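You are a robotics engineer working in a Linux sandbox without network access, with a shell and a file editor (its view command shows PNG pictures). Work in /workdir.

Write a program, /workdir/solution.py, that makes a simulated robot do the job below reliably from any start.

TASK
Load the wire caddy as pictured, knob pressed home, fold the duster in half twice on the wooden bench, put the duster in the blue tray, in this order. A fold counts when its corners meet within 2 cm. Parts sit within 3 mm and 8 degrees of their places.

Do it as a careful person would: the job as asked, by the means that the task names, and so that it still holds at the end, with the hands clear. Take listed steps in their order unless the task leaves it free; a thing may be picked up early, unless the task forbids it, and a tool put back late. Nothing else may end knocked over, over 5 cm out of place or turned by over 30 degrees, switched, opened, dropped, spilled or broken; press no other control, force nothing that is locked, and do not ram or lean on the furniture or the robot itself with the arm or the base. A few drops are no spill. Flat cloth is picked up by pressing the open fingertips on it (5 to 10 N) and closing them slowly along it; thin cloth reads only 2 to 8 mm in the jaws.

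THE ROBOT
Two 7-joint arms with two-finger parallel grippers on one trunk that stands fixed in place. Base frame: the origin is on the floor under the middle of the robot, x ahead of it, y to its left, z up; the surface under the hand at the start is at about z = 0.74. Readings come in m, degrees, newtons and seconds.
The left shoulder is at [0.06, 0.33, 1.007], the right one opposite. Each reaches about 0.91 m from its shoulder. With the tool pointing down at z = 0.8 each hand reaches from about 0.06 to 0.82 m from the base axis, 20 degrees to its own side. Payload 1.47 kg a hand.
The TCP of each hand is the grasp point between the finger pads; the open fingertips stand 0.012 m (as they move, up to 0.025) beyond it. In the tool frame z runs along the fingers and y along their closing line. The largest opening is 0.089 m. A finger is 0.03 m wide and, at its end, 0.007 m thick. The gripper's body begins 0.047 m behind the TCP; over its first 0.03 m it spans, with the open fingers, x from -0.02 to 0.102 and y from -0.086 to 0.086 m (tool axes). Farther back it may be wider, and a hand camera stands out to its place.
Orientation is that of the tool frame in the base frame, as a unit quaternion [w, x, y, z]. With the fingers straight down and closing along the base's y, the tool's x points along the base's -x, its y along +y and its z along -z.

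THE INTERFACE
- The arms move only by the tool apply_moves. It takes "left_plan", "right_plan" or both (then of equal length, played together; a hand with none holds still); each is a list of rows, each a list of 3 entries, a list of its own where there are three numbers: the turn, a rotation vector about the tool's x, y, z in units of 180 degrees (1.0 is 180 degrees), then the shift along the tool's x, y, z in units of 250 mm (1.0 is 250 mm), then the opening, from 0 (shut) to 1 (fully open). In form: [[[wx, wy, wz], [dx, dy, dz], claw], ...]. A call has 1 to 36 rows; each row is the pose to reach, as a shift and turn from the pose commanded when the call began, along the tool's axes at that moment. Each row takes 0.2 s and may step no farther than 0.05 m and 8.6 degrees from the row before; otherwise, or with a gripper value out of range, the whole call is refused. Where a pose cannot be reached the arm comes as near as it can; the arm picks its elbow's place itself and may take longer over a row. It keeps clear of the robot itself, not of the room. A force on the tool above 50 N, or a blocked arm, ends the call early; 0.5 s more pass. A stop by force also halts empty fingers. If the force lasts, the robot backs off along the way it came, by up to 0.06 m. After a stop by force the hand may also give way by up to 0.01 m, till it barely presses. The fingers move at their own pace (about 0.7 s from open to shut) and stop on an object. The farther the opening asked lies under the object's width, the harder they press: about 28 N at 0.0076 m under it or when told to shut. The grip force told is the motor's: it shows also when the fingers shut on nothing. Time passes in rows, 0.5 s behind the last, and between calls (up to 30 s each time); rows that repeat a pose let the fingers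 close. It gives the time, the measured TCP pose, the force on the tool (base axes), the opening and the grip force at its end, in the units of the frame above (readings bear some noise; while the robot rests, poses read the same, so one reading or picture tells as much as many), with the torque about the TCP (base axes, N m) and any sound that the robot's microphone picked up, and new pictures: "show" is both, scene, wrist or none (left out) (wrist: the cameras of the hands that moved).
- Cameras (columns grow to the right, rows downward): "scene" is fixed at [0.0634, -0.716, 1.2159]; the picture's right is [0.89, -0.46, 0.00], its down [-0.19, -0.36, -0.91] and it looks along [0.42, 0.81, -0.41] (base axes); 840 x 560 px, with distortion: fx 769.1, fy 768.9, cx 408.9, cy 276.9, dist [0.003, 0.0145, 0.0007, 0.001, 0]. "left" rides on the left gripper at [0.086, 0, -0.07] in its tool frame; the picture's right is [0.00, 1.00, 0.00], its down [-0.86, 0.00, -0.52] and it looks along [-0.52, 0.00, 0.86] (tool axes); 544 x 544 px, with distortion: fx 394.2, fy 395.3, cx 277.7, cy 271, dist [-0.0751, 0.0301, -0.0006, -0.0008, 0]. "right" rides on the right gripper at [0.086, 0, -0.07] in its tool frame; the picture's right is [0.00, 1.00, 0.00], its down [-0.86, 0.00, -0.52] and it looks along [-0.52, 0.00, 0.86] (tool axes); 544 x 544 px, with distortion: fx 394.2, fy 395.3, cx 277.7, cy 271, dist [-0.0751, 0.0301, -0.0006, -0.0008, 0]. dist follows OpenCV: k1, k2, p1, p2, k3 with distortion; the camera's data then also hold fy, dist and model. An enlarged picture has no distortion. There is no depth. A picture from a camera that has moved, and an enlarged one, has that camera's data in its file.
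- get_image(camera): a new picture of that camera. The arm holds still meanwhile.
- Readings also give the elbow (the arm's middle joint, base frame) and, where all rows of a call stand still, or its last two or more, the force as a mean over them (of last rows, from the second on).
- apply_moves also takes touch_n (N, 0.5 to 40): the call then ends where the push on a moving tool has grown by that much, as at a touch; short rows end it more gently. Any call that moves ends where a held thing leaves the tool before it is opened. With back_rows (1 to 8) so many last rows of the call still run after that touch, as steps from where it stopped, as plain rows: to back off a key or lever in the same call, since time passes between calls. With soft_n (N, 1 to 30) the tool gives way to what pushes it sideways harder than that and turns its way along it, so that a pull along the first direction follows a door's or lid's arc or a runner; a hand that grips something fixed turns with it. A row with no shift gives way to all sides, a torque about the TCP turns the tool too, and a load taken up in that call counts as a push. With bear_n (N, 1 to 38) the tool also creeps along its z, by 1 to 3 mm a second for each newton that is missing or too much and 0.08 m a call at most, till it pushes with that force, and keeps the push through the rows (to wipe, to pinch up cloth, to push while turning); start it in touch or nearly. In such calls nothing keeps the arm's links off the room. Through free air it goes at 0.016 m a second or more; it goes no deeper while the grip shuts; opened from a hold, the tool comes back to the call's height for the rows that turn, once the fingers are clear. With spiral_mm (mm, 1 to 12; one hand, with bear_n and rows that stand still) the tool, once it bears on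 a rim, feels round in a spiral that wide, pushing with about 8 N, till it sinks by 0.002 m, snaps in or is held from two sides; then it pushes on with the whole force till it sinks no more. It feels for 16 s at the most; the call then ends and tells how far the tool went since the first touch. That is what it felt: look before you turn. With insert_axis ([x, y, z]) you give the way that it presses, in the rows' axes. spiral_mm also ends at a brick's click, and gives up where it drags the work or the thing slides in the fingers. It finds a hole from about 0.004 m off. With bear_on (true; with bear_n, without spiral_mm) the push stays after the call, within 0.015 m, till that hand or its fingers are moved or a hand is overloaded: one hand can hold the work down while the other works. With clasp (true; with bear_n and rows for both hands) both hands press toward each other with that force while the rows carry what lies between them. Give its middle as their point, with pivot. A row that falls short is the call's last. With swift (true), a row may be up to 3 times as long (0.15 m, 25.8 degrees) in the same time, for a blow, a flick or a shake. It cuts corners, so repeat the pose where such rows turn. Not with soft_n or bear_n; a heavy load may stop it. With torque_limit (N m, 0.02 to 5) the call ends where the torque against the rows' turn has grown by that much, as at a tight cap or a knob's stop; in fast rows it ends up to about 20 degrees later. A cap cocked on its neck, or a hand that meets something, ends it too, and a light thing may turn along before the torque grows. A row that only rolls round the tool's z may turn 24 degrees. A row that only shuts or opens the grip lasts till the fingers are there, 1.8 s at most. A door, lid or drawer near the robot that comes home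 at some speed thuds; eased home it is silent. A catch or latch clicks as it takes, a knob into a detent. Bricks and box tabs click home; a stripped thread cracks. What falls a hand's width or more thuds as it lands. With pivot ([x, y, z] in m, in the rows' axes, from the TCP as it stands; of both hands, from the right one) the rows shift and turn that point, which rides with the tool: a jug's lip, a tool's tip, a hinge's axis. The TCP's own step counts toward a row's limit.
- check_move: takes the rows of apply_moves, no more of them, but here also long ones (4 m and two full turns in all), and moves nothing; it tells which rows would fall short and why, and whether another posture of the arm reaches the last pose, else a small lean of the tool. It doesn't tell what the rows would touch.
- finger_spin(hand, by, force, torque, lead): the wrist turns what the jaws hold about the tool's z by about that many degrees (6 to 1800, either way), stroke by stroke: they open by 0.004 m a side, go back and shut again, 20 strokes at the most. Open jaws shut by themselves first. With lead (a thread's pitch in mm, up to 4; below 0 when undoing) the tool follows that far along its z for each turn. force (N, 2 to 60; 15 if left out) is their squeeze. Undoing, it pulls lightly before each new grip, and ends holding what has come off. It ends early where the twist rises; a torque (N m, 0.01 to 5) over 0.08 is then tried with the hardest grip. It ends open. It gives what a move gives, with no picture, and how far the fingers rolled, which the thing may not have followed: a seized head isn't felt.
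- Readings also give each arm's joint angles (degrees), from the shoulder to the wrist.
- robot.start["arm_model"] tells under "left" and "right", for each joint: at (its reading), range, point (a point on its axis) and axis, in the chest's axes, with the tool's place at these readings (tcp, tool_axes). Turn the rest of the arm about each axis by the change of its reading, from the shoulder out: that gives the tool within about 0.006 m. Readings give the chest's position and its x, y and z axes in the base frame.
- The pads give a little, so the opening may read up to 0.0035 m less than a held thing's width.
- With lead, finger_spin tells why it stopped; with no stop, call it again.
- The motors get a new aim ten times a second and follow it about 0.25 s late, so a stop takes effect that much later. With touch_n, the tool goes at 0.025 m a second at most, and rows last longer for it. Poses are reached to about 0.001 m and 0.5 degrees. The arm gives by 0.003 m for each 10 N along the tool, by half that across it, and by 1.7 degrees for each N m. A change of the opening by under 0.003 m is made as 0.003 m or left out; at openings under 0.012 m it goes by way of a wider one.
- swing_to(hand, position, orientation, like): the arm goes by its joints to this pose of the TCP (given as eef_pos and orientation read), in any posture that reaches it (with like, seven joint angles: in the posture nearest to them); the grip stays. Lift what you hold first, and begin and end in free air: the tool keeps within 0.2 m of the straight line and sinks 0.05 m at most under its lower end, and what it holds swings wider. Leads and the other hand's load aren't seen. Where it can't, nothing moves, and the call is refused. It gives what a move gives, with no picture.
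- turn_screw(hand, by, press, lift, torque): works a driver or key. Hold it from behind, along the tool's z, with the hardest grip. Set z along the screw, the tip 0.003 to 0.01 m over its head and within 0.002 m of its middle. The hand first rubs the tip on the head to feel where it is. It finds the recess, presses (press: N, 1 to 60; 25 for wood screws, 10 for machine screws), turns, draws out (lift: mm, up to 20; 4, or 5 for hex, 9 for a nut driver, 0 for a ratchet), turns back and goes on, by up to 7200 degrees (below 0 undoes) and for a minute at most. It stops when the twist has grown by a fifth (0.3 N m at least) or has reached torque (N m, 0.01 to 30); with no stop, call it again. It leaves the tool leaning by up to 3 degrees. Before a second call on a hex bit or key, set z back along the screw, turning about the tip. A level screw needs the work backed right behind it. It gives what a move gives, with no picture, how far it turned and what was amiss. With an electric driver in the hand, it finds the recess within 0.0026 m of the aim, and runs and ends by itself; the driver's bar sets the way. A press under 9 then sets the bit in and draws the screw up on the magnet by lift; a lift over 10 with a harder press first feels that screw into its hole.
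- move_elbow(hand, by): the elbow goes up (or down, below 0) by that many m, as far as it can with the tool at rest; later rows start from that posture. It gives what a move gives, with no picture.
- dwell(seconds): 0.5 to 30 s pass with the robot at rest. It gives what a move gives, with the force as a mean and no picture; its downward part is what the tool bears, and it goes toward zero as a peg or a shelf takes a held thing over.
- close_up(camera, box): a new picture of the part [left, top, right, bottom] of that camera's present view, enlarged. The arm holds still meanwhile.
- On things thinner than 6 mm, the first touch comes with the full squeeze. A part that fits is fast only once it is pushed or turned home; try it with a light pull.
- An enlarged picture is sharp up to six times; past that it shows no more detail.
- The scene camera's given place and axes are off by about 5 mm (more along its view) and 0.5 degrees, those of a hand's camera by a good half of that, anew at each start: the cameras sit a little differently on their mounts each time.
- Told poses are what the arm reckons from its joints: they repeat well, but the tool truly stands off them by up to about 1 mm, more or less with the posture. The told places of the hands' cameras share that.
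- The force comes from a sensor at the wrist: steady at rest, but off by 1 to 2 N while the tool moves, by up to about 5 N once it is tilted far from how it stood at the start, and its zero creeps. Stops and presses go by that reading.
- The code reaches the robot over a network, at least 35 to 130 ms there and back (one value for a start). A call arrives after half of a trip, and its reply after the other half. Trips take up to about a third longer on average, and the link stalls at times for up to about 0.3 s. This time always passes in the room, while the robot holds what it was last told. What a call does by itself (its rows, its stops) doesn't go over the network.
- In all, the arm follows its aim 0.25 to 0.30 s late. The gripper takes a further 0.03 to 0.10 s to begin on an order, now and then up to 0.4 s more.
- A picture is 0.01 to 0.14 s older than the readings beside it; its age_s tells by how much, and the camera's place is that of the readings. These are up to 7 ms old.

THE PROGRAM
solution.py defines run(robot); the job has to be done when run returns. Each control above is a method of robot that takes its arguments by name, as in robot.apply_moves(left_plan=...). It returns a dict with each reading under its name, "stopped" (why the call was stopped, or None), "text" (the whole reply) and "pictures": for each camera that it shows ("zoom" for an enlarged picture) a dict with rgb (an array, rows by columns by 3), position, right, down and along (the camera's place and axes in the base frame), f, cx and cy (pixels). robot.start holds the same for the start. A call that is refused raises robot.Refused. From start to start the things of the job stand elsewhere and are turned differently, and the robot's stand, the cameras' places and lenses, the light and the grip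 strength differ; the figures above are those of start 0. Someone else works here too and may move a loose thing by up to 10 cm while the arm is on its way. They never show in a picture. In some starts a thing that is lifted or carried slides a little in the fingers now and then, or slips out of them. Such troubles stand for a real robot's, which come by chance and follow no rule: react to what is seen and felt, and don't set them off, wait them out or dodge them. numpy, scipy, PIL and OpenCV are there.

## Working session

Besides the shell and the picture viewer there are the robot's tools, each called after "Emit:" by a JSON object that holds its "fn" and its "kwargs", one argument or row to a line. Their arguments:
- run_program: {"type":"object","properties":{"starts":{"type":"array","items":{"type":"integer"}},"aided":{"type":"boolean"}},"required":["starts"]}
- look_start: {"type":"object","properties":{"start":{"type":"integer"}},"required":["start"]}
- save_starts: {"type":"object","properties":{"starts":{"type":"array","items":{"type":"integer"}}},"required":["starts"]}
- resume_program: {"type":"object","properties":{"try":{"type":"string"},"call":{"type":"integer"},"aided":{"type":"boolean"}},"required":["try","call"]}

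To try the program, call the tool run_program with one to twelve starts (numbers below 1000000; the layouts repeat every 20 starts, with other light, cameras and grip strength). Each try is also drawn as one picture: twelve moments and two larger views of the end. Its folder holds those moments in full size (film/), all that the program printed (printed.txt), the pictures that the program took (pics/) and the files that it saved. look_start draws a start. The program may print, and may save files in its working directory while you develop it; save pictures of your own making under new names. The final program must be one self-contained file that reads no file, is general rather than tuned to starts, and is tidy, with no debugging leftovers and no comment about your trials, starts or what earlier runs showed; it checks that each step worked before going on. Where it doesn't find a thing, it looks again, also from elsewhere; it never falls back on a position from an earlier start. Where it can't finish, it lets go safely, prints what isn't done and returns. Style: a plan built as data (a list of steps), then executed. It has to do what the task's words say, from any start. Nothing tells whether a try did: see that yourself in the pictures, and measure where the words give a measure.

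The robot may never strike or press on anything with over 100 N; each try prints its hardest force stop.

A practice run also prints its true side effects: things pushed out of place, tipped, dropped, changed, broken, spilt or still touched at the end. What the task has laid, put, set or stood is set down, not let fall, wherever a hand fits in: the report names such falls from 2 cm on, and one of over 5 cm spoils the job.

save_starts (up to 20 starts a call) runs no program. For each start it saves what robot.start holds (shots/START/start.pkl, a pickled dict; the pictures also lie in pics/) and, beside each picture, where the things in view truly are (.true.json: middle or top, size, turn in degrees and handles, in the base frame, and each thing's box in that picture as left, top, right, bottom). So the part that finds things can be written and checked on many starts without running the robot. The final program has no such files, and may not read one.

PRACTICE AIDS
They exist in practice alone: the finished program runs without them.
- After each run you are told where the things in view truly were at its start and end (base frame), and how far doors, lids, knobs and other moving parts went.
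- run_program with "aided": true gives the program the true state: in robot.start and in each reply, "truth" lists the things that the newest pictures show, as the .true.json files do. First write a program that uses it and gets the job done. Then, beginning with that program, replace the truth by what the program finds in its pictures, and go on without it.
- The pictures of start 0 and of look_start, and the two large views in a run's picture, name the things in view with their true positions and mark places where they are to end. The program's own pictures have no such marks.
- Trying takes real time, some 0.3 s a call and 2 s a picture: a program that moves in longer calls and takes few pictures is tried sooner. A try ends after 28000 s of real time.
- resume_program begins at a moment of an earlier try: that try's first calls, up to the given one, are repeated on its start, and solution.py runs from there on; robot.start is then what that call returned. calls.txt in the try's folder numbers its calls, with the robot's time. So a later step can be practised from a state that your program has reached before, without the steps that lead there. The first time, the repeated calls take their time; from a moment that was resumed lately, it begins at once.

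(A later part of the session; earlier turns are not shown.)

Emit:
{"fn": "run_program", "kwargs": {
  "starts": [280,281,282,283,284,285,286,287,288,289,290,291],
  "aided": true
}}

```text
start 280: the program ran to its end; ended at 366 s after 199 calls; force stops 0; side effects: none; picture: runs/041_start280/film.png
truly, at the start (base frame, m): wire reel middle [0.408, 0.529, 0.763], turned -90.0 degrees; wire reel middle [0.424, 0.344, 0.763], turned -171.0 degrees; wire reel middle [0.281, 0.517, 0.76], turned -162.0 degrees; wire reel middle [0.398, 0.469, 0.763], turned -7.0 degrees; wire reel middle [0.321, 0.338, 0.763], turned 103.0 degrees; wire reel middle [0.328, 0.445, 0.763], turned -90.0 degrees; top bar middle [0.469, 0.467, 0.758], turned -90.0 degrees; knob middle [0.355, 0.397, 0.759], turned -98.0 degrees; duster middle [0.46, 0.151, 0.758], its own corners [[0.4, 0.165, 0.743], [0.442, 0.083, 0.743], [0.553, 0.069, 0.743], [0.481, 0.3, 0.746]], 44% lying open; wooden bench top [0.645, 0.165, 0.74], turned -90.0 degrees; blue tray top [0.39, -0.197, 0.744], turned -88.0 degrees; wire caddy board middle [0.44, 0.445, 0.748], turned -90.0 degrees; blue tray middle [0.39, -0.197, 0.752], turned -88.0 degrees; wire caddy middle [0.545, 0.445, 0.793], turned -90.0 degrees; red plug middle [0.519, 0.626, 0.746], turned -1.0 degrees; red plug middle [0.561, 0.626, 0.746], turned -179.0 degrees
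truly, at the end (base frame, m): wire reel middle [0.546, 0.512, 0.775], turned -90.0 degrees; wire reel middle [0.546, 0.446, 0.775], turned -171.0 degrees; wire reel middle [0.546, 0.38, 0.775], turned -90.0 degrees; wire reel middle [0.546, 0.512, 0.799], turned -7.0 degrees; wire reel middle [0.546, 0.445, 0.799], turned 103.0 degrees; wire reel middle [0.546, 0.38, 0.799], turned -89.0 degrees; top bar middle [0.546, 0.445, 0.818], turned -90.0 degrees; knob middle [0.546, 0.446, 0.834], turned -97.0 degrees; duster middle [0.391, -0.192, 0.756], its own corners [[0.327, -0.247, 0.765], [0.328, -0.252, 0.747], [0.327, -0.258, 0.752], [0.326, -0.258, 0.762]], 27% lying open; wooden bench top [0.645, 0.165, 0.74], turned -90.0 degrees; blue tray top [0.39, -0.197, 0.744], turned -88.0 degrees; wire caddy board middle [0.44, 0.445, 0.748], turned -90.0 degrees; wire caddy middle [0.546, 0.446, 0.793], turned -90.0 degrees; red plug middle [0.561, 0.626, 0.746], turned -179.0 degrees; blue tray middle [0.39, -0.197, 0.752], turned -88.0 degrees; black plug middle [0.594, 0.626, 0.746], turned -1.0 degrees
The caddy is loaded, and the duster lies folded in the tray.

start 281: the program ran to its end; ended at 528 s after 267 calls; force stops 0; side effects: none; picture: runs/041_start281/film.png
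truly, at the start (base frame, m): wire reel middle [0.408, 0.429, 0.763], turned -90.0 degrees; wire reel middle [0.449, 0.491, 0.759], turned -2.0 degrees; wire reel middle [0.279, 0.463, 0.759], turned -16.0 degrees; wire reel middle [0.408, 0.345, 0.763], turned -90.0 degrees; wire reel middle [0.373, 0.247, 0.763], turned 178.0 degrees; wire reel middle [0.299, 0.364, 0.763], turned 95.0 degrees; top bar middle [0.469, 0.367, 0.758], turned -90.0 degrees; knob middle [0.365, 0.489, 0.75], turned 2.0 degrees; duster middle [0.46, 0.051, 0.758], its own corners [[0.4, 0.065, 0.743], [0.442, -0.017, 0.743], [0.553, -0.031, 0.743], [0.481, 0.2, 0.746]], 44% lying open; wooden bench top [0.645, 0.065, 0.74], turned -90.0 degrees; blue tray top [0.398, -0.299, 0.744], turned -88.0 degrees; red plug middle [0.519, 0.526, 0.746], turned -1.0 degrees; wire caddy board middle [0.44, 0.345, 0.748], turned -90.0 degrees; red plug middle [0.561, 0.526, 0.746], turned -179.0 degrees; wire caddy middle [0.545, 0.345, 0.793], turned -90.0 degrees; red lead middle [0.54, 0.608, 0.743]
truly, at the end (base frame, m): wire reel middle [0.545, 0.411, 0.775], turned -90.0 degrees; wire reel middle [0.546, 0.345, 0.775], turned -2.0 degrees; wire reel middle [0.545, 0.279, 0.775], turned 176.0 degrees; wire reel middle [0.546, 0.411, 0.799], turned -90.0 degrees; wire reel middle [0.546, 0.345, 0.799], turned 178.0 degrees; wire reel middle [0.546, 0.28, 0.799], turned 94.0 degrees; top bar middle [0.546, 0.346, 0.818], turned -90.0 degrees; knob middle [0.545, 0.345, 0.834], turned -149.0 degrees; duster middle [0.399, -0.297, 0.756], its own corners [[0.338, -0.351, 0.768], [0.337, -0.361, 0.747], [0.336, -0.364, 0.752], [0.337, -0.363, 0.763]], 26% lying open; blue tray top [0.399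, -0.299, 0.744], turned -88.0 degrees; wire caddy board middle [0.44, 0.345, 0.748], turned -90.0 degrees; blue tray middle [0.399, -0.299, 0.752], turned -88.0 degrees; red plug middle [0.519, 0.526, 0.746], turned -1.0 degrees; wire caddy middle [0.545, 0.345, 0.793], turned -90.0 degrees; red lead middle [0.54, 0.608, 0.743]; blue plug middle [0.669, 0.526, 0.746], turned -1.0 degrees
The caddy is loaded, and the duster lies folded in the tray.

start 282: the program ran to its end; ended at 993 s after 363 calls; force stops 0; side effects: none; picture: runs/041_start282/film.png
truly, at the start (base frame, m): wire reel middle [0.493, 0.552, 0.763], turned 86.0 degrees; wire reel middle [0.492, 0.314, 0.763], turned -177.0 degrees; wire reel middle [0.428, 0.529, 0.763], turned -90.0 degrees; wire reel middle [0.508, 0.445, 0.763], turned -90.0 degrees; wire reel middle [0.383, 0.305, 0.76], turned 54.0 degrees; wire reel middle [0.433, 0.409, 0.763], turned 26.0 degrees; top bar middle [0.569, 0.467, 0.758], turned -90.0 degrees; knob middle [0.564, 0.361, 0.759], turned -54.0 degrees; duster middle [0.56, 0.151, 0.758], its own corners [[0.5, 0.165, 0.743], [0.542, 0.083, 0.743], [0.653, 0.069, 0.743], [0.581, 0.3, 0.746]], 44% lying open; wooden bench top [0.745, 0.165, 0.74], turned -90.0 degrees; blue tray top [0.508, -0.216, 0.744], turned -90.0 degrees; wire caddy board middle [0.54, 0.445, 0.748], turned -90.0 degrees; wire caddy middle [0.645, 0.445, 0.793], turned -90.0 degrees; red plug middle [0.619, 0.626, 0.746], turned -1.0 degrees; red plug middle [0.661, 0.626, 0.746], turned -179.0 degrees
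truly, at the end (base frame, m): wire reel middle [0.646, 0.494, 0.775], turned 80.0 degrees; wire reel middle [0.643, 0.429, 0.775], turned -178.0 degrees; wire reel middle [0.641, 0.364, 0.775], turned -93.0 degrees; wire reel middle [0.49, 0.477, 0.763], turned 162.0 degrees; wire reel middle [0.43, 0.403, 0.763], turned 23.0 degrees; top bar middle [0.568, 0.456, 0.758], turned -92.0 degrees; knob middle [0.559, 0.35, 0.759], turned -56.0 degrees; duster middle [0.56, 0.151, 0.758], its own corners [[0.5, 0.165, 0.743], [0.542, 0.083, 0.743], [0.653, 0.069, 0.743], [0.579, 0.295, 0.747]], 44% lying open; wooden bench top [0.745, 0.165, 0.74], turned -90.0 degrees; blue tray top [0.508, -0.216, 0.744], turned -90.0 degrees; wire caddy middle [0.643, 0.429, 0.793], turned -92.0 degrees; red plug middle [0.661, 0.626, 0.746], turned -179.0 degrees; red plug middle [0.619, 0.626, 0.746], turned -1.0 degrees; black plug middle [0.694, 0.626, 0.746], turned -1.0 degrees; wire caddy board middle [0.538, 0.434, 0.748], turned -92.0 degrees; black plug middle [0.736, 0.626, 0.746], turned -179.0 degrees
Stopped, because the yellow reel is not on its post. Not done: yellow reel on the red one; green reel on the black one; orange reel on the blue one; top bar over the posts; knob on the middle post; knob pressed home; duster spread flat; duster folded once; duster folded twice; duster in the tray; duster seen folded in the tray, hands clear.

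start 283: the program ran to its end; ended at 1418 s after 563 calls; force stops 0; side effects: none; picture: runs/041_start283/film.png
truly, at the start (base frame, m): wire reel middle [0.463, 0.492, 0.763], turned 175.0 degrees; wire reel middle [0.508, 0.311, 0.763], turned -90.0 degrees; wire reel middle [0.379, 0.515, 0.759], turned 121.0 degrees; wire reel middle [0.508, 0.395, 0.763], turned -90.0 degrees; wire reel middle [0.432, 0.283, 0.763], turned -178.0 degrees; wire reel middle [0.381, 0.372, 0.76], turned 90.0 degrees; top bar middle [0.569, 0.417, 0.758], turned -90.0 degrees; knob middle [0.381, 0.433, 0.75], turned -89.0 degrees; duster middle [0.56, 0.101, 0.758], its own corners [[0.5, 0.115, 0.743], [0.542, 0.033, 0.743], [0.653, 0.019, 0.743], [0.581, 0.25, 0.746]], 44% lying open; wooden bench top [0.745, 0.115, 0.74], turned -90.0 degrees; blue tray top [0.481, -0.267, 0.744], turned -93.0 degrees; wire caddy board middle [0.54, 0.395, 0.748], turned -90.0 degrees; red plug middle [0.619, 0.576, 0.746], turned -1.0 degrees; wire caddy leaflet middle [0.825, 0.08, 0.873], turned -87.0 degrees; wire caddy middle [0.645, 0.395, 0.793], turned -90.0 degrees; red plug middle [0.661, 0.576, 0.746], turned -179.0 degrees
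truly, at the end (base frame, m): wire reel middle [0.643, 0.467, 0.775], turned 178.0 degrees; wire reel middle [0.644, 0.4, 0.775], turned 90.0 degrees; wire reel middle [0.371, 0.516, 0.758], turned 125.0 degrees; wire reel middle [0.507, 0.399, 0.763], turned -89.0 degrees; wire reel middle [0.433, 0.285, 0.763], turned -177.0 degrees; wire reel middle [0.374, 0.372, 0.759], turned 91.0 degrees; top bar middle [0.567, 0.422, 0.758], turned -89.0 degrees; knob middle [0.378, 0.433, 0.75], turned -89.0 degrees; duster middle [0.56, 0.101, 0.758], its own corners [[0.5, 0.115, 0.743], [0.542, 0.033, 0.743], [0.653, 0.019, 0.743], [0.581, 0.25, 0.746]], 44% lying open; wooden bench top [0.745, 0.115, 0.74], turned -90.0 degrees; blue tray top [0.481, -0.267, 0.744], turned -93.0 degrees; wire caddy middle [0.643, 0.401, 0.793], turned -89.0 degrees; wire caddy board middle [0.538, 0.399, 0.748], turned -89.0 degrees; red plug middle [0.661, 0.576, 0.746], turned -179.0 degrees; red plug middle [0.619, 0.576, 0.746], turned -1.0 degrees; black plug middle [0.694, 0.576, 0.746], turned -1.0 degrees
Stopped, because the black reel is not on its post. Not done: black reel in the middle; blue reel at the plain end; yellow reel on the red one; green reel on the black one; orange reel on the blue one; top bar over the posts; knob on the middle post; knob pressed home; duster spread flat; duster folded once; duster folded twice; duster in the tray; duster seen folded in the tray, hands clear.

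start 284: the program ran to its end; ended at 415 s after 212 calls; force stops 0; side effects: none; picture: runs/041_start284/film.png
truly, at the start (base frame, m): wire reel middle [0.436, 0.418, 0.763], turned -5.0 degrees; wire reel middle [0.477, 0.221, 0.763], turned -101.0 degrees; wire reel middle [0.347, 0.419, 0.763], turned 162.0 degrees; wire reel middle [0.458, 0.345, 0.763], turned -90.0 degrees; wire reel middle [0.354, 0.275, 0.763], turned 32.0 degrees; wire reel middle [0.378, 0.345, 0.763], turned -90.0 degrees; top bar middle [0.528, 0.438, 0.758], turned 96.0 degrees; knob middle [0.37, 0.19, 0.75], turned -174.0 degrees; duster middle [0.51, 0.051, 0.758], its own corners [[0.45, 0.065, 0.743], [0.492, -0.017, 0.743], [0.603, -0.031, 0.743], [0.531, 0.2, 0.746]], 44% lying open; wooden bench top [0.695, 0.065, 0.74], turned -90.0 degrees; wire caddy board middle [0.49, 0.345, 0.748], turned -90.0 degrees; wire caddy middle [0.595, 0.345, 0.793], turned -90.0 degrees; wire caddy leaflet middle [0.771, 0.066, 0.873], turned -89.0 degrees; red plug middle [0.569, 0.526, 0.746], turned -1.0 degrees; blue tray middle [0.434, -0.298, 0.752], turned -89.0 degrees; red plug middle [0.611, 0.526, 0.746], turned -179.0 degrees
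truly, at the end (base frame, m): wire reel middle [0.596, 0.412, 0.775], turned -5.0 degrees; wire reel middle [0.596, 0.345, 0.775], turned -100.0 degrees; wire reel middle [0.595, 0.28, 0.775], turned 162.0 degrees; wire reel middle [0.595, 0.411, 0.799], turned -109.0 degrees; wire reel middle [0.596, 0.345, 0.799], turned 32.0 degrees; wire reel middle [0.595, 0.28, 0.799], turned -90.0 degrees; top bar middle [0.596, 0.345, 0.818], turned 90.0 degrees; knob middle [0.595, 0.346, 0.834], turned -60.0 degrees; duster middle [0.436, -0.295, 0.756], its own corners [[0.373, -0.35, 0.768], [0.378, -0.361, 0.748], [0.375, -0.363, 0.754], [0.374, -0.363, 0.763]], 25% lying open; wooden bench top [0.695, 0.065, 0.74], turned -90.0 degrees; blue tray top [0.434, -0.298, 0.744], turned -89.0 degrees; wire caddy board middle [0.49, 0.345, 0.748], turned -90.0 degrees; blue tray middle [0.434, -0.298, 0.752], turned -89.0 degrees; red plug middle [0.569, 0.526, 0.746], turned -1.0 degrees; wire caddy middle [0.595, 0.346, 0.793], turned -90.0 degrees; red plug middle [0.611, 0.526, 0.746], turned -179.0 degrees
The caddy is loaded, and the duster lies folded in the tray.

start 285: the program ran to its end; ended at 480 s after 237 calls; force stops 0; side effects: none; picture: runs/041_start285/film.png
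truly, at the start (base frame, m): wire reel middle [0.489, 0.395, 0.763], turned -171.0 degrees; wire reel middle [0.508, 0.211, 0.763], turned -90.0 degrees; wire reel middle [0.404, 0.44, 0.76], turned -73.0 degrees; wire reel middle [0.498, 0.294, 0.763], turned 123.0 degrees; wire reel middle [0.415, 0.181, 0.763], turned -24.0 degrees; wire reel middle [0.409, 0.292, 0.763], turned -76.0 degrees; top bar middle [0.569, 0.317, 0.758], turned -90.0 degrees; knob middle [0.534, 0.151, 0.748], turned -110.0 degrees; duster middle [0.56, 0.001, 0.758], its own corners [[0.5, 0.015, 0.743], [0.542, -0.067, 0.743], [0.654, -0.081, 0.743], [0.581, 0.15, 0.746]], 44% lying open; wooden bench top [0.745, 0.015, 0.74], turned -90.0 degrees; blue tray top [0.494, -0.341, 0.744], turned -97.0 degrees; red plug middle [0.619, 0.476, 0.746], turned -1.0 degrees; wire caddy board middle [0.54, 0.295, 0.748], turned -90.0 degrees; red plug middle [0.661, 0.476, 0.746], turned -179.0 degrees; red lead middle [0.64, 0.558, 0.743]; wire caddy middle [0.645, 0.295, 0.793], turned -90.0 degrees
truly, at the end (base frame, m): wire reel middle [0.646, 0.362, 0.775], turned -172.0 degrees; wire reel middle [0.646, 0.295, 0.775], turned -90.0 degrees; wire reel middle [0.646, 0.229, 0.775], turned 10.0 degrees; wire reel middle [0.646, 0.361, 0.799], turned -159.0 degrees; wire reel middle [0.646, 0.295, 0.799], turned -20.0 degrees; wire reel middle [0.645, 0.229, 0.799], turned -76.0 degrees; top bar middle [0.646, 0.295, 0.818], turned -90.0 degrees; knob middle [0.646, 0.295, 0.834], turned -109.0 degrees; duster middle [0.493, -0.34, 0.756], its own corners [[0.426, -0.387, 0.765], [0.422, -0.392, 0.747], [0.42, -0.397, 0.752], [0.423, -0.399, 0.761]], 26% lying open; wooden bench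 top [0.745, 0.015, 0.74], turned -90.0 degrees; blue tray top [0.494, -0.341, 0.744], turned -97.0 degrees; blue tray middle [0.494, -0.341, 0.752], turned -97.0 degrees; wire caddy board middle [0.54, 0.295, 0.748], turned -90.0 degrees; red plug middle [0.619, 0.476, 0.746], turned -1.0 degrees; red lead middle [0.64, 0.558, 0.743]; red plug middle [0.661, 0.476, 0.746], turned -179.0 degrees
The caddy is loaded, and the duster lies folded in the tray.

start 286: the program ran to its end; ended at 416 s after 207 calls; force stops 0; side effects: none; picture: runs/041_start286/film.png
truly, at the start (base frame, m): wire reel middle [0.408, 0.529, 0.763], turned -90.0 degrees; wire reel middle [0.432, 0.345, 0.763], turned -145.0 degrees; wire reel middle [0.342, 0.588, 0.76], turned -42.0 degrees; wire reel middle [0.408, 0.445, 0.763], turned -90.0 degrees; wire reel middle [0.299, 0.357, 0.763], turned 57.0 degrees; wire reel middle [0.317, 0.469, 0.763], turned -100.0 degrees; top bar middle [0.469, 0.467, 0.758], turned -90.0 degrees; knob middle [0.522, 0.316, 0.759], turned 46.0 degrees; duster middle [0.46, 0.151, 0.758], its own corners [[0.4, 0.165, 0.743], [0.442, 0.083, 0.743], [0.553, 0.069, 0.743], [0.481, 0.3, 0.746]], 44% lying open; wooden bench top [0.645, 0.165, 0.74], turned -90.0 degrees; wire caddy leaflet middle [0.716, 0.169, 0.873], turned -93.0 degrees; wire caddy board middle [0.44, 0.445, 0.748], turned -90.0 degrees; wire caddy middle [0.545, 0.445, 0.793], turned -90.0 degrees; blue tray middle [0.383, -0.193, 0.752], turned -92.0 degrees; red plug middle [0.519, 0.626, 0.746], turned -1.0 degrees; red plug middle [0.561, 0.626, 0.746], turned -179.0 degrees
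truly, at the end (base frame, m): wire reel middle [0.545, 0.511, 0.775], turned -91.0 degrees; wire reel middle [0.545, 0.445, 0.775], turned -146.0 degrees; wire reel middle [0.545, 0.379, 0.775], turned -45.0 degrees; wire reel middle [0.545, 0.511, 0.799], turned -91.0 degrees; wire reel middle [0.545, 0.445, 0.799], turned 57.0 degrees; wire reel middle [0.545, 0.378, 0.799], turned -101.0 degrees; top bar middle [0.545, 0.445, 0.818], turned -90.0 degrees; knob middle [0.545, 0.445, 0.834], turned -164.0 degrees; duster middle [0.383, -0.19, 0.756], its own corners [[0.316, -0.24, 0.768], [0.32, -0.251, 0.747], [0.316, -0.251, 0.752], [0.317, -0.252, 0.762]], 26% lying open; wooden bench top [0.645, 0.165, 0.74], turned -90.0 degrees; blue tray top [0.383, -0.193, 0.744], turned -92.0 degrees; wire caddy board middle [0.44, 0.445, 0.748], turned -90.0 degrees; wire caddy middle [0.545, 0.445, 0.793], turned -90.0 degrees; red plug middle [0.519, 0.626, 0.746], turned -1.0 degrees; red plug middle [0.561, 0.626, 0.746], turned -179.0 degrees; blue tray middle [0.383, -0.193, 0.752], turned -92.0 degrees
The caddy is loaded, and the duster lies folded in the tray.

start 287: the program ran to its end; ended at 1211 s after 522 calls; force stops 0; side effects: none; picture: runs/041_start287/film.png
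truly, at the start (base frame, m): wire reel middle [0.558, 0.529, 0.763], turned -90.0 degrees; wire reel middle [0.647, 0.298, 0.759], turned 176.0 degrees; wire reel middle [0.429, 0.582, 0.759], turned -40.0 degrees; wire reel middle [0.558, 0.445, 0.763], turned -90.0 degrees; wire reel middle [0.468, 0.299, 0.759], turned 143.0 degrees; wire reel middle [0.449, 0.454, 0.763], turned 35.0 degrees; top bar middle [0.619, 0.467, 0.758], turned -90.0 degrees; knob middle [0.529, 0.287, 0.75], turned 170.0 degrees; duster middle [0.61, 0.15, 0.758], its own corners [[0.55, 0.165, 0.743], [0.592, 0.083, 0.743], [0.704, 0.068, 0.743], [0.627, 0.282, 0.762]], 44% lying open; wooden bench top [0.795, 0.165, 0.74], turned -90.0 degrees; blue tray top [0.544, -0.212, 0.744], turned -94.0 degrees; wire caddy board middle [0.59, 0.445, 0.748], turned -90.0 degrees; blue tray middle [0.544, -0.212, 0.752], turned -94.0 degrees; wire caddy middle [0.695, 0.445, 0.793], turned -90.0 degrees
truly, at the end (base frame, m): wire reel middle [0.696, 0.511, 0.775], turned -90.0 degrees; wire reel middle [0.696, 0.445, 0.775], turned -169.0 degrees; wire reel middle [0.696, 0.38, 0.775], turned -99.0 degrees; wire reel middle [0.696, 0.511, 0.799], turned -90.0 degrees; wire reel middle [0.696, 0.445, 0.799], turned 141.0 degrees; wire reel middle [0.696, 0.379, 0.799], turned 35.0 degrees; top bar middle [0.696, 0.446, 0.818], turned -90.0 degrees; knob middle [0.696, 0.445, 0.834], turned 28.0 degrees; duster middle [0.544, -0.211, 0.756], its own corners [[0.488, -0.279, 0.759], [0.475, -0.262, 0.765], [0.472, -0.27, 0.747], [0.474, -0.272, 0.757]], 27% lying open; wooden bench top [0.795, 0.165, 0.74], turned -90.0 degrees; blue tray top [0.544, -0.212, 0.744], turned -94.0 degrees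; wire caddy board middle [0.59, 0.445, 0.748], turned -90.0 degrees; blue tray middle [0.544, -0.212, 0.752], turned -94.0 degrees; wire caddy middle [0.696, 0.445, 0.793], turned -90.0 degrees
The caddy is loaded, and the duster lies folded in the tray.

start 288: the program ran to its end; ended at 450 s after 229 calls; force stops 0; side effects: none; picture: runs/041_start288/film.png
truly, at the start (base frame, m): wire reel middle [0.434, 0.523, 0.763], turned 167.0 degrees; wire reel middle [0.458, 0.361, 0.763], turned -90.0 degrees; wire reel middle [0.361, 0.521, 0.763], turned -57.0 degrees; wire reel middle [0.417, 0.437, 0.763], turned 59.0 degrees; wire reel middle [0.351, 0.323, 0.763], turned -3.0 degrees; wire reel middle [0.346, 0.447, 0.763], turned 24.0 degrees; top bar middle [0.519, 0.467, 0.758], turned -90.0 degrees; knob middle [0.499, 0.3, 0.75], turned 0.0 degrees; duster middle [0.51, 0.151, 0.758], its own corners [[0.45, 0.165, 0.743], [0.492, 0.083, 0.743], [0.603, 0.069, 0.743], [0.531, 0.3, 0.746]], 44% lying open; wooden bench top [0.695, 0.165, 0.74], turned -90.0 degrees; wire caddy board middle [0.49, 0.445, 0.748], turned -90.0 degrees; wire caddy middle [0.595, 0.445, 0.793], turned -90.0 degrees; red plug middle [0.569, 0.626, 0.746], turned -1.0 degrees; wire caddy leaflet middle [0.756, 0.18, 0.873], turned -89.0 degrees; red plug middle [0.611, 0.626, 0.746], turned -179.0 degrees; black plug middle [0.644, 0.626, 0.746], turned -1.0 degrees
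truly, at the end (base frame, m): wire reel middle [0.596, 0.513, 0.775], turned -173.0 degrees; wire reel middle [0.596, 0.446, 0.775], turned -89.0 degrees; wire reel middle [0.596, 0.38, 0.775], turned -54.0 degrees; wire reel middle [0.595, 0.512, 0.799], turned 59.0 degrees; wire reel middle [0.596, 0.446, 0.799], turned -3.0 degrees; wire reel middle [0.596, 0.38, 0.799], turned 24.0 degrees; top bar middle [0.596, 0.446, 0.818], turned -90.0 degrees; knob middle [0.595, 0.446, 0.834], turned 106.0 degrees; duster middle [0.441, -0.208, 0.756], its own corners [[0.371, -0.25, 0.765], [0.365, -0.252, 0.747], [0.364, -0.259, 0.752], [0.365, -0.261, 0.76]], 27% lying open; wooden bench top [0.695, 0.165, 0.74], turned -90.0 degrees; blue tray top [0.442, -0.215, 0.744], turned -101.0 degrees; wire caddy board middle [0.49, 0.445, 0.748], turned -90.0 degrees; wire caddy middle [0.595, 0.446, 0.793], turned -90.0 degrees; blue tray middle [0.442, -0.215, 0.752], turned -101.0 degrees; red plug middle [0.569, 0.626, 0.746], turned -1.0 degrees; red plug middle [0.611, 0.626, 0.746], turned -179.0 degrees
The caddy is loaded, and the duster lies folded in the tray.

start 289: the program ran to its end; ended at 459 s after 234 calls; force stops 0; side effects: none; picture: runs/041_start289/film.png
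truly, at the start (base frame, m): wire reel middle [0.437, 0.402, 0.763], turned -177.0 degrees; wire reel middle [0.458, 0.211, 0.763], turned -90.0 degrees; wire reel middle [0.366, 0.177, 0.763], turned 5.0 degrees; wire reel middle [0.458, 0.295, 0.763], turned -90.0 degrees; wire reel middle [0.523, 0.179, 0.763], turned 102.0 degrees; wire reel middle [0.33, 0.297, 0.76], turned 25.0 degrees; top bar middle [0.519, 0.317, 0.758], turned -90.0 degrees; knob middle [0.505, 0.422, 0.759], turned 176.0 degrees; duster middle [0.51, 0.001, 0.758], its own corners [[0.45, 0.015, 0.743], [0.492, -0.067, 0.743], [0.604, -0.081, 0.743], [0.531, 0.15, 0.746]], 44% lying open; wooden bench top [0.695, 0.015, 0.74], turned -90.0 degrees; wire caddy board middle [0.49, 0.295, 0.748], turned -90.0 degrees; red plug middle [0.569, 0.476, 0.746], turned -1.0 degrees; wire caddy middle [0.595, 0.295, 0.793], turned -90.0 degrees; red plug middle [0.611, 0.476, 0.746], turned -179.0 degrees; black plug middle [0.644, 0.476, 0.746], turned -1.0 degrees; red lead middle [0.59, 0.558, 0.743]
truly, at the end (base frame, m): wire reel middle [0.595, 0.23, 0.775], turned 18.0 degrees; wire reel middle [0.595, 0.231, 0.799], turned 101.0 degrees; top bar middle [0.596, 0.296, 0.818], turned -90.0 degrees; duster middle [0.438, -0.345, 0.756], its own corners [[0.369, -0.394, 0.768], [0.374, -0.404, 0.747], [0.373, -0.408, 0.752], [0.369, -0.406, 0.762]], 26% lying open; blue tray top [0.436, -0.347, 0.744], turned -90.0 degrees; blue tray middle [0.436, -0.347, 0.752], turned -90.0 degrees; wire caddy board middle [0.49, 0.295, 0.748], turned -90.0 degrees; red plug middle [0.569, 0.476, 0.746], turned -1.0 degrees; red lead middle [0.59, 0.558, 0.743]; wire caddy middle [0.596, 0.296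, 0.793], turned -90.0 degrees; black lead middle [0.665, 0.558, 0.743]
The caddy is loaded, and the duster lies folded in the tray.

start 290: the program ran to its end; ended at 450 s after 232 calls; force stops 0; side effects: none; picture: runs/041_start290/film.png
truly, at the start (base frame, m): wire reel middle [0.359, 0.479, 0.763], turned 134.0 degrees; wire reel middle [0.41, 0.25, 0.76], turned -88.0 degrees; wire reel middle [0.279, 0.477, 0.759], turned 161.0 degrees; wire reel middle [0.408, 0.395, 0.763], turned -90.0 degrees; wire reel middle [0.341, 0.263, 0.763], turned -77.0 degrees; wire reel middle [0.293, 0.404, 0.763], turned -11.0 degrees; top bar middle [0.469, 0.417, 0.758], turned -90.0 degrees; knob middle [0.407, 0.343, 0.759], turned -69.0 degrees; duster middle [0.457, 0.132, 0.758], its own corners [[0.397, 0.146, 0.743], [0.443, 0.068, 0.743], [0.548, 0.046, 0.746], [0.481, 0.271, 0.769]], 46% lying open; wooden bench top [0.645, 0.115, 0.74], turned -90.0 degrees; blue tray top [0.382, -0.254, 0.744], turned -88.0 degrees; wire caddy leaflet middle [0.714, 0.115, 0.873], turned -91.0 degrees; wire caddy board middle [0.44, 0.395, 0.748], turned -90.0 degrees; wire caddy middle [0.545, 0.395, 0.793], turned -90.0 degrees; red plug middle [0.519, 0.576, 0.746], turned -1.0 degrees; blue tray middle [0.382, -0.254, 0.752], turned -88.0 degrees
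truly, at the end (base frame, m): wire reel middle [0.546, 0.462, 0.775], turned 72.0 degrees; wire reel middle [0.546, 0.395, 0.775], turned -119.0 degrees; wire reel middle [0.545, 0.33, 0.775], turned 76.0 degrees; wire reel middle [0.546, 0.462, 0.799], turned -90.0 degrees; wire reel middle [0.545, 0.395, 0.799], turned -78.0 degrees; wire reel middle [0.545, 0.33, 0.799], turned -12.0 degrees; top bar middle [0.546, 0.396, 0.818], turned -90.0 degrees; knob middle [0.546, 0.396, 0.834], turned -71.0 degrees; duster middle [0.383, -0.252, 0.756], its own corners [[0.315, -0.302, 0.768], [0.319, -0.312, 0.747], [0.318, -0.311, 0.753], [0.316, -0.316, 0.761]], 27% lying open; wooden bench top [0.645, 0.115, 0.74], turned -90.0 degrees; blue tray top [0.382, -0.254, 0.744], turned -88.0 degrees; wire caddy board middle [0.44, 0.395, 0.748], turned -90.0 degrees; wire caddy middle [0.546, 0.396, 0.793], turned -90.0 degrees; red plug middle [0.519, 0.576, 0.746], turned -1.0 degrees; blue tray middle [0.382, -0.254, 0.752], turned -88.0 degrees; red plug middle [0.561, 0.576, 0.746], turned -179.0 degrees
The caddy is loaded, and the duster lies folded in the tray.

start 291: the program ran to its end; ended at 454 s after 239 calls; force stops 0; side effects: none; picture: runs/041_start291/film.png
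truly, at the start (base frame, m): wire reel middle [0.508, 0.379, 0.763], turned -90.0 degrees; wire reel middle [0.508, 0.211, 0.763], turned -90.0 degrees; wire reel middle [0.428, 0.379, 0.763], turned -90.0 degrees; wire reel middle [0.508, 0.295, 0.763], turned -90.0 degrees; wire reel middle [0.415, 0.199, 0.763], turned -2.0 degrees; wire reel middle [0.382, 0.307, 0.76], turned -170.0 degrees; top bar middle [0.578, 0.361, 0.758], turned 99.0 degrees; knob middle [0.452, 0.265, 0.759], turned -135.0 degrees; duster middle [0.56, 0.001, 0.758], its own corners [[0.5, 0.015, 0.743], [0.542, -0.067, 0.743], [0.653, -0.081, 0.743], [0.581, 0.15, 0.746]], 44% lying open; wooden bench top [0.745, 0.015, 0.74], turned -90.0 degrees; blue tray top [0.484, -0.348, 0.744], turned -94.0 degrees; wire caddy board middle [0.54, 0.295, 0.748], turned -90.0 degrees; wire caddy middle [0.645, 0.295, 0.793], turned -90.0 degrees; red plug middle [0.619, 0.476, 0.746], turned -1.0 degrees; red plug middle [0.661, 0.476, 0.746], turned -179.0 degrees; black plug middle [0.694, 0.476, 0.746], turned -1.0 degrees
truly, at the end (base frame, m): wire reel middle [0.646, 0.361, 0.775], turned -90.0 degrees; wire reel middle [0.646, 0.295, 0.775], turned -90.0 degrees; wire reel middle [0.646, 0.229, 0.775], turned -90.0 degrees; wire reel middle [0.646, 0.361, 0.799], turned -90.0 degrees; wire reel middle [0.646, 0.295, 0.799], turned -2.0 degrees; wire reel middle [0.646, 0.23, 0.799], turned 90.0 degrees; top bar middle [0.646, 0.295, 0.818], turned 90.0 degrees; knob middle [0.646, 0.295, 0.834], turned -136.0 degrees; duster middle [0.483, -0.345, 0.757], its own corners [[0.415, -0.393, 0.768], [0.418, -0.404, 0.75], [0.414, -0.397, 0.753], [0.416, -0.407, 0.762]], 26% lying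 open; wooden bench top [0.745, 0.015, 0.74], turned -90.0 degrees; blue tray top [0.484, -0.348, 0.744], turned -94.0 degrees; blue tray middle [0.484, -0.348, 0.752], turned -94.0 degrees; wire caddy board middle [0.54, 0.295, 0.748], turned -90.0 degrees; red plug middle [0.619, 0.476, 0.746], turned -1.0 degrees; red lead middle [0.64, 0.558, 0.743]; red plug middle [0.661, 0.476, 0.746], turned -179.0 degrees
The caddy is loaded, and the duster lies folded in the tray.
```

```bash
cd /workdir/dev; cat lg.py; ls ../runs/041_start282; grep -n '=== STEP\|!!' ../runs/041_start282/log.txt | head -50; grep -n '=== STEP\|!!' ../runs/041_start283/log.txt | head -40
```

```text
import sys,glob,re
pat=sys.argv[2] if len(sys.argv)>2 else '.'
for d in sorted(glob.glob('/workdir/runs/'+sys.argv[1]+'*')):
    print('#####',d.split('/')[-1])
    try:
        for l in open(d+'/log.txt'):
            if re.search(pat,l): print(l.rstrip()[:230])
    except FileNotFoundError: print(open(d+'/printed.txt').read()[-1500:])
calls.txt
film
film.png
log.txt
pics
printed.txt
solution.py
views.pkl
5:   6.7 === STEP find the caddy real 11
20:  17.3 === STEP red reel at the red end real 39
41:  42.2 === STEP black reel in the middle real 92
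62:  66.8 === STEP blue reel at the plain end real 142
73:  79.1 !! measure_hold SETBACK the blue reel slipped out of the fingers
76:  82.0 !! FAILED Setback('the blue reel slipped out of the fingers')
77:  82.0 === STEP blue reel at the plain end real 166
106: 112.6 === STEP yellow reel on the red one real 229
161: 267.6 !! load SETBACK the yellow reel has not gone down to its seat
164: 270.6 !! FAILED Setback('the yellow reel has not gone down to its seat')
165: 270.6 === STEP yellow reel on the red one real 740
189: 299.9 !! rise_over SETBACK the yellow reel is not on its post
192: 302.9 !! FAILED Setback('the yellow reel is not on its post')
193: 302.9 === STEP yellow reel on the red one real 819
226: 344.8 !! rise_over SETBACK the yellow reel is not on its post
229: 347.8 !! FAILED Setback('the yellow reel is not on its post')
230: 347.8 === STEP yellow reel on the red one real 917
263: 386.3 !! rise_over SETBACK the yellow reel is not on its post
266: 389.3 !! FAILED Setback('the yellow reel is not on its post')
267: 389.3 === STEP yellow reel on the red one real 1007
408: 708.2 !! rise_over SETBACK the yellow reel is not on its post
411: 712.1 !! FAILED Setback('the yellow reel is not on its post')
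412: 712.1 === STEP yellow reel on the red one real 2002
545: 990.0 !! rise_over SETBACK the yellow reel is not on its post
548: 992.9 !! FAILED Setback('the yellow reel is not on its post')
5:   6.0 === STEP find the caddy real 12
20:  15.8 === STEP red reel at the red end real 40
43:  40.2 === STEP black reel in the middle real 81
51:  49.1 !! take SETBACK the fingers did not close on the black reel
54:  52.9 !! FAILED Setback('the fingers did not close on the black reel')
55:  52.9 === STEP black reel in the middle real 100
249: 417.5 !! rise_over SETBACK the black reel is not on its post
252: 420.4 !! FAILED Setback('the black reel is not on its post')
253: 420.4 === STEP black reel in the middle real 1024
431: 728.9 !! rise_over SETBACK the black reel is not on its post
434: 732.5 !! FAILED Setback('the black reel is not on its post')
435: 732.5 === STEP black reel in the middle real 1864
610:1035.2 !! rise_over SETBACK the black reel is not on its post
613:1038.1 !! FAILED Setback('the black reel is not on its post')
614:1038.1 === STEP black reel in the middle real 2546
790:1338.5 !! rise_over SETBACK the black reel is not on its post
793:1342.2 !! FAILED Setback('the black reel is not on its post')
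794:1342.2 === STEP black reel in the middle real 3260
836:1414.7 !! rise_over SETBACK the black reel is not on its post
839:1417.6 !! FAILED Setback('the black reel is not on its post')
```

```bash
cd /workdir/dev; sed -n '106,200p' ../runs/041_start282/log.txt | cut -c1-260
```

```text
 112.6 === STEP yellow reel on the red one real 229
 112.6 best_grip yellow reel -> <507.3 444.3 778.2 y-90 l0.0,0.0>
 114.9    mv l <507.3 444.4 833.5 y-90 l-0.1,0.2> F[-0.1, 0.0, 0.1] w88.8 J-10,9,-4  
 114.9 find yellow V17 (508.4 445.6 764.3 h-0.1 l-0.3,0.2) err [0.4 0.6 1.3] tilt 0 r0.91
 114.9 best_grip yellow reel -> <508.4 445.6 779.6 y-90 l0.0,0.0>
 117.3    mv l <508.9 445.2 811.3 y-90 l-0.1,0.2> F[-0.1, 0.1, 0.2] w58.0 J-10,12,-4  
 119.3    mv l <508.1 445.2 779.8 y-90 l0.2,-0.5> F[-0.4, 0.2, 0.2] w58.0 J-10,16,-4 {'touch_n': 5} 
 121.1    fg l <508.1 445.2 779.9 y-90 l0.2,-0.5> F[-0.1, 0.0, 0.2] w41.7 J-10,16,-4  
 122.9    mv l <507.3 445.5 890.0 y-90 l0.2,-0.5> F[-0.1, 0.2, -0.6] w41.7 J-9,3,-5  
 122.9 take yellow reel -> <0.3 0.0 15.6 y-90 l0.7,-0.5>
 124.6    mv l <646.0 510.9 885.0 y-90 l0.2,-0.5> F[0.0, 0.1, -0.2] w41.7 J-12,31,-5  
 124.6 measure_hold yellow reel -> <0.3 0.0 16.0 y-90 l0.6,-0.5>
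 128.7    mv l <645.4 510.3 859.8 y-90 l0.6,-0.7> F[0.1, 0.2, 0.0] w41.7 J-12,32,-6  
 131.4    mv l <645.4 510.3 819.5 y-90 l0.5,-0.6> F[-0.3, -0.2, 0.8] w41.7 J-13,36,-4 {'touch_n': 7} stopped in row 10 (left hand): the force on the tool changed by as much as was asked; the 
 148.7    fg l <644.0 510.8 819.6 y-91 l0.7,-0.9> F[2.3, -0.1, 4.0] w41.7 J-13,35,-4 {'bear_n': 9, 'spiral_mm': 4} 
 148.7 time_s: 148.7 | left_eef_pos: [0.644, 0.5108, 0.8196] | left_orientation: [0.001, 0.711, 0.703, 0.01] | left_ft_force: [2.3, -0.1, 4.0] | left_mean force: [-0.31, -0.23, 7.4] | left_torque: [-0.03, 0.01, 0.0] | left_gripper_width: 0.0417 | left_grip_for
 149.9    mv l <644.1 510.7 819.6 y-91 l0.7,-0.9> F[-0.2, -0.3, 0.9] w41.7 J-13,35,-5 {'touch_n': 7} stopped in row 2 (left hand): the force on the tool changed by as much as was asked; the c
 167.1    fg l <644.6 505.9 819.4 y-90 l1.1,-1.1> F[-1.8, 8.8, 7.5] w41.7 J-11,35,-5 {'bear_n': 9, 'spiral_mm': 4} 
 167.1 time_s: 167.1 | left_eef_pos: [0.6446, 0.5059, 0.8194] | left_orientation: [0.0, 0.71, 0.704, 0.014] | left_ft_force: [-1.8, 8.8, 7.5] | left_mean force: [-0.25, -0.86, 7.4] | left_torque: [0.07, 0.15, -0.01] | left_gripper_width: 0.0417 | left_grip_for
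 168.4    mv l <644.6 506.0 819.4 y-90 l1.1,-1.1> F[-0.5, 0.6, 0.8] w41.7 J-11,35,-6 {'touch_n': 7} stopped in row 2 (left hand): the force on the tool changed by as much as was asked; the c
 185.6    fg l <644.1 504.8 819.4 y-91 l1.4,-1.1> F[-1.4, 1.2, 8.2] w41.7 J-10,35,-6 {'bear_n': 9, 'spiral_mm': 4} 
 185.6 time_s: 185.6 | left_eef_pos: [0.6441, 0.5048, 0.8194] | left_orientation: [-0.002, 0.711, 0.703, 0.015] | left_ft_force: [-1.4, 1.2, 8.2] | left_mean force: [-0.36, -0.22, 7.43] | left_torque: [-0.03, 0.2, -0.02] | left_gripper_width: 0.0417 | left_gri
 186.8    mv l <644.3 504.0 819.6 y-91 l1.2,-1.1> F[-0.1, 0.2, 0.4] w41.7 J-10,35,-6 {'touch_n': 7} stopped in row 2 (left hand): the force on the tool changed by as much as was asked; the c
 188.4    mv l <642.8 502.4 868.1 y-91 l1.2,-1.1> F[-0.1, -0.1, -0.7] w41.7 J-10,31,-7  
 188.4 lower_onto yellow reel -> False
 188.4 measure_hold yellow reel -> <0.1 0.0 19.3 y-90 l0.7,-1.7>
 192.2    mv l <645.5 511.3 863.2 y-90 l1.7,-0.7> F[-0.1, 0.1, -0.4] w41.7 J-10,32,-7  
 193.4    mv l <645.9 511.0 857.2 y-90 l1.8,-0.7> F[-0.3, 0.2, -0.1] w41.7 J-10,33,-7 {'touch_n': 7} stopped in row 3 (left hand): the force on the tool changed by as much as was asked; the c
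 210.7    fg l <646.4 511.1 857.1 y-91 l1.7,-1.1> F[-1.2, -2.3, 7.9] w41.7 J-10,33,-7 {'bear_n': 9, 'spiral_mm': 4} 
 210.7 time_s: 210.7 | left_eef_pos: [0.6464, 0.5111, 0.8571] | left_orientation: [-0.004, 0.714, 0.699, 0.017] | left_ft_force: [-1.2, -2.3, 7.9] | left_mean force: [-0.48, -0.01, 7.41] | left_torque: [-0.11, 0.05, 0.01] | left_gripper_width: 0.0417 | left_gr
 211.9    mv l <645.5 511.4 856.9 y-90 l1.8,-1.0> F[-0.3, 0.0, 0.4] w41.7 J-10,32,-8 {'touch_n': 7} stopped in row 3 (left hand): the force on the tool changed by as much as was asked; the c
 229.3    fg l <645.4 512.3 856.8 y-91 l1.6,-1.0> F[-0.9, -1.8, 7.4] w41.7 J-9,33,-8 {'bear_n': 9, 'spiral_mm': 4} 
 229.3 time_s: 229.3 | left_eef_pos: [0.6454, 0.5123, 0.8568] | left_orientation: [-0.004, 0.711, 0.703, 0.016] | left_ft_force: [-0.9, -1.8, 7.4] | left_mean force: [-0.37, 0.08, 7.42] | left_torque: [-0.08, 0.0, -0.01] | left_gripper_width: 0.0417 | left_gri
 230.5    mv l <644.5 512.3 856.3 y-90 l1.6,-1.1> F[0.0, 0.0, 0.1] w42.0 J-9,32,-8 {'touch_n': 7} stopped in row 3 (left hand): the force on the tool changed by as much as was asked; the c
 244.9    fg l <643.3 504.8 819.6 y-90 l1.6,-1.0> F[-0.4, -0.5, 1.0] w42.0 J-8,35,-8 {'bear_n': 9, 'spiral_mm': 4} stopped in row 2 (left hand): it sank and bears again, or is held from two sides; the comm
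 244.9 time_s: 244.9 | left_eef_pos: [0.6433, 0.5048, 0.8196] | left_orientation: [-0.004, 0.707, 0.707, 0.016] | left_ft_force: [-0.4, -0.5, 1.0] | left_mean force: [-0.19, -0.05, 6.25] | left_torque: [0.01, -0.01, 0.02] | left_gripper_width: 0.042 | left_gri
 245.7    mv l <643.8 504.7 819.4 y-90 l1.8,-1.1> F[-2.6, -1.0, 5.7] w42.0 J-8,35,-9 {'touch_n': 7} 
 245.7      OFF left <643.3 504.8 815.8 y-90 l1.6,-1.0> [-8.8 35.3 -9 93.5 4.9 50 70.8] 
 247.5    mv l <643.7 504.8 868.4 y-90 l1.6,-1.0> F[-0.1, 0.1, -0.6] w42.0 J-8,31,-9  
 247.5      OFF left <643.8 504.7 872.2 y-90 l1.8,-1.1> [-8.6 31.5 -9.6 91.1 4.5 56.5 70.8] 
 247.5 lower_onto yellow reel -> False
 247.5 measure_hold yellow reel -> <0.1 0.0 18.8 y-90 l0.5,-5.2>
 251.3    mv l <645.2 508.9 862.7 y-90 l4.9,-0.7> F[-0.5, -0.1, -0.2] w42.0 J-6,32,-10  
 252.7    mv l <645.5 509.8 856.5 y-90 l4.9,-1.0> F[-0.5, 0.1, 0.2] w42.0 J-6,32,-10 {'touch_n': 7} stopped in row 4 (left hand): the force on the tool changed by as much as was asked; the c
 262.0    fg l <643.9 504.3 818.5 y-90 l4.5,-0.4> F[-0.3, -0.7, 0.7] w42.0 J-6,35,-10 {'bear_n': 9, 'spiral_mm': 4} stopped in row 2 (left hand): it sank and bears again, or is held from two sides; the comm
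 262.0 time_s: 262.0 | left_eef_pos: [0.6439, 0.5043, 0.8185] | left_orientation: [-0.025, 0.708, 0.705, 0.03] | left_ft_force: [-0.3, -0.7, 0.7] | left_mean force: [-0.59, -0.45, 5.39] | left_torque: [-0.04, -0.01, 0.01] | left_gripper_width: 0.042 | left_gri
 262.8    mv l <644.1 504.3 818.4 y-90 l4.5,-0.4> F[-2.3, -1.2, 4.9] w42.0 J-6,35,-10 {'touch_n': 7} 
 262.8      OFF left <643.9 504.3 815.2 y-90 l4.5,-0.4> [-6.6 35.5 -10.7 93.7 2.5 49.7 73] 
 262.8 lower_onto yellow reel -> True
 265.1    fg l <644.0 504.3 818.5 y-90 l4.5,-0.4> F[0.0, -0.3, 0.1] w58.0 J-6,35,-10  
 266.5    mv l <644.0 502.2 886.1 y-90 l4.5,-0.4> F[0.1, -0.1, -0.5] w58.0 J-5,30,-11  
 266.5      OFF left <643.8 502.0 890.0 y-90 l4.5,-0.4> [-5.8 30.2 -11.5 90.4 1.8 58.3 73.2] 
 266.5 put_on yellow reel -> True
 267.6    mv l <645.7 509.4 891.3 y-90 l0.1,-0.2> F[-0.2, -0.4, -0.2] w88.8 J-9,31,-10  
 267.6 rise_over yellow reel -> 0.008496
 267.6 !! load SETBACK the yellow reel has not gone down to its seat
 269.4    fg l <645.7 510.5 890.3 y-90 l0.1,-0.1> F[-0.1, 0.0, 0.1] w88.8 J-9,31,-10  
 270.6    mv l <645.6 510.9 920.3 y-90 l0.1,-0.2> F[-0.1, 0.2, 0.0] w88.8 J-9,30,-10  
 270.6 !! FAILED Setback('the yellow reel has not gone down to its seat')
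 270.6 === STEP yellow reel on the red one real 740
 270.6 best_grip yellow reel -> <644.4 510.1 822.2 y-90 l0.0,0.0>
 271.9    mv l <644.4 509.8 877.2 y-90 l0.0,0.3> F[-0.2, -0.1, -0.1] w88.8 J-9,32,-10  
 271.9 find yellow V22 (644.2 506.3 800.4 h-0.1 l-0.2,-0.0) err [0.2 0.3 1.4] tilt 0 r0.77
 271.9 best_grip yellow reel -> <644.2 506.3 815.7 y-90 l0.0,0.0>
 273.9    mv l <643.4 506.6 847.6 y-90 l-0.3,-0.0> F[-0.2, -0.1, -0.2] w58.0 J-9,34,-9  
 275.9    mv l <644.6 506.7 816.2 y-90 l0.2,-0.2> F[-0.2, 0.3, -0.1] w58.0 J-8,36,-9 {'touch_n': 5} 
 278.1    fg l <644.5 506.7 816.2 y-90 l0.2,-0.2> F[0.1, -0.2, 0.1] w42.0 J-8,36,-9  
 279.7    mv l <644.8 506.3 889.9 y-90 l0.2,-0.2> F[-0.1, 0.1, -0.7] w42.0 J-8,31,-10  
 279.7 take yellow reel -> <-0.5 -0.0 15.8 y-90 l0.2,-0.4>
 280.8    mv l <645.5 512.0 885.5 y-90 l0.2,-0.2> F[-0.2, 0.0, -0.5] w42.0 J-8,32,-10  
 280.8 measure_hold yellow reel -> <-0.9 0.0 16.3 y-90 l0.3,-0.7>
 283.8    mv l <645.5 511.0 860.1 y-90 l0.9,-0.1> F[0.1, 0.2, -0.8] w42.0 J-8,33,-10  
 285.2    mv l <646.0 511.1 854.3 y-90 l0.8,-0.0> F[-0.3, 0.2, 0.7] w42.0 J-8,34,-10 {'touch_n': 7} stopped in row 4 (left hand): the force on the tool changed by as much as was asked; the c
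 293.8    fg l <643.9 506.9 816.2 y-90 l0.2,-0.3> F[-0.4, -0.1, 0.0] w42.0 J-8,36,-10 {'bear_n': 9, 'spiral_mm': 4} stopped in row 2 (left hand): it sank and bears again, or is held from two sides; the comm
 293.8 time_s: 293.8 | left_eef_pos: [0.6439, 0.5069, 0.8162] | left_orientation: [0.001, 0.709, 0.705, 0.003] | left_ft_force: [-0.4, -0.1, 0.0] | left_mean force: [-0.54, -0.19, 5.19] | left_torque: [-0.02, -0.04, 0.01] | left_gripper_width: 0.042 | left_gri
 294.6    mv l <644.1 506.9 816.2 y-90 l0.2,-0.3> F[-3.3, -0.8, 6.2] w42.0 J-8,36,-10 {'touch_n': 7} 
 294.6      OFF left <643.9 506.9 812.8 y-90 l0.2,-0.3> [-8.6 36.7 -10.2 91.7 7.6 51.9 68.3] 
 294.6 lower_onto yellow reel -> True
 297.3    fg l <644.1 506.9 816.1 y-90 l0.2,-0.3> F[-0.1, 0.3, 0.0] w58.0 J-8,36,-10  
 298.9    mv l <644.1 507.0 886.5 y-90 l0.2,-0.3> F[-0.4, 0.2, 0.4] w58.0 J-8,31,-11  
 298.9      OFF left <643.9 506.8 890.0 y-90 l0.2,-0.3> [-8 31.4 -11.2 88.1 6.5 60.8 69] 
 298.9 put_on yellow reel -> True
 299.9    mv l <645.7 510.3 890.0 y-90 l0.1,0.2> F[0.4, 0.4, 0.1] w88.8 J-8,32,-11  
 299.9 !! rise_over SETBACK the yellow reel is not on its post
 301.6    fg l <645.8 510.5 889.8 y-90 l0.2,-0.0> F[-0.2, -0.1, -0.1] w88.8 J-8,32,-11  
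 302.9    mv l <645.9 510.9 919.6 y-90 l0.2,-0.0> F[-0.2, 0.1, -0.4] w88.8 J-8,30,-11  
 302.9 !! FAILED Setback('the yellow reel is not on its post')
 302.9 === STEP yellow reel on the red one real 819
 304.7    mv l <518.9 451.7 1069.5 y-90 l23.3,-0.3> F[-0.1, 0.0, 0.0] w88.8 J7,-4,-11  
 304.7 find yellow V25 (651.6 505.6 776.0 h-0.2 l-0.3,-0.2) err [7.6 1.6 1. ] tilt 0 r0.70
 304.7 find green V25 (374.6 299.9 759.9 h1.0 l12.2,-18.4) err [-1.4 -0.1  0.9] tilt 22 r0.76
 304.7 find orange V25 (429.9 405.1 762.9 h0.0 l-1.7,0.5) err [-1.1 -0.9 -0.1] tilt 0 r0.90
 304.7 find white V25 (566.8 462.0 757.6 h89.3 l-0.1,0.1) err [-1.2 -1.  -0.4] tilt 0 r0.95
 304.7 find purple V25 (560.5 355.1 759.3 h-0.2 l-0.9,-0.1) err [-0.5 -0.9  0.3] tilt 0 r0.65
 304.7 best_grip yellow reel -> <649.1 508.0 791.3 y-45 l0.0,0.0>
```

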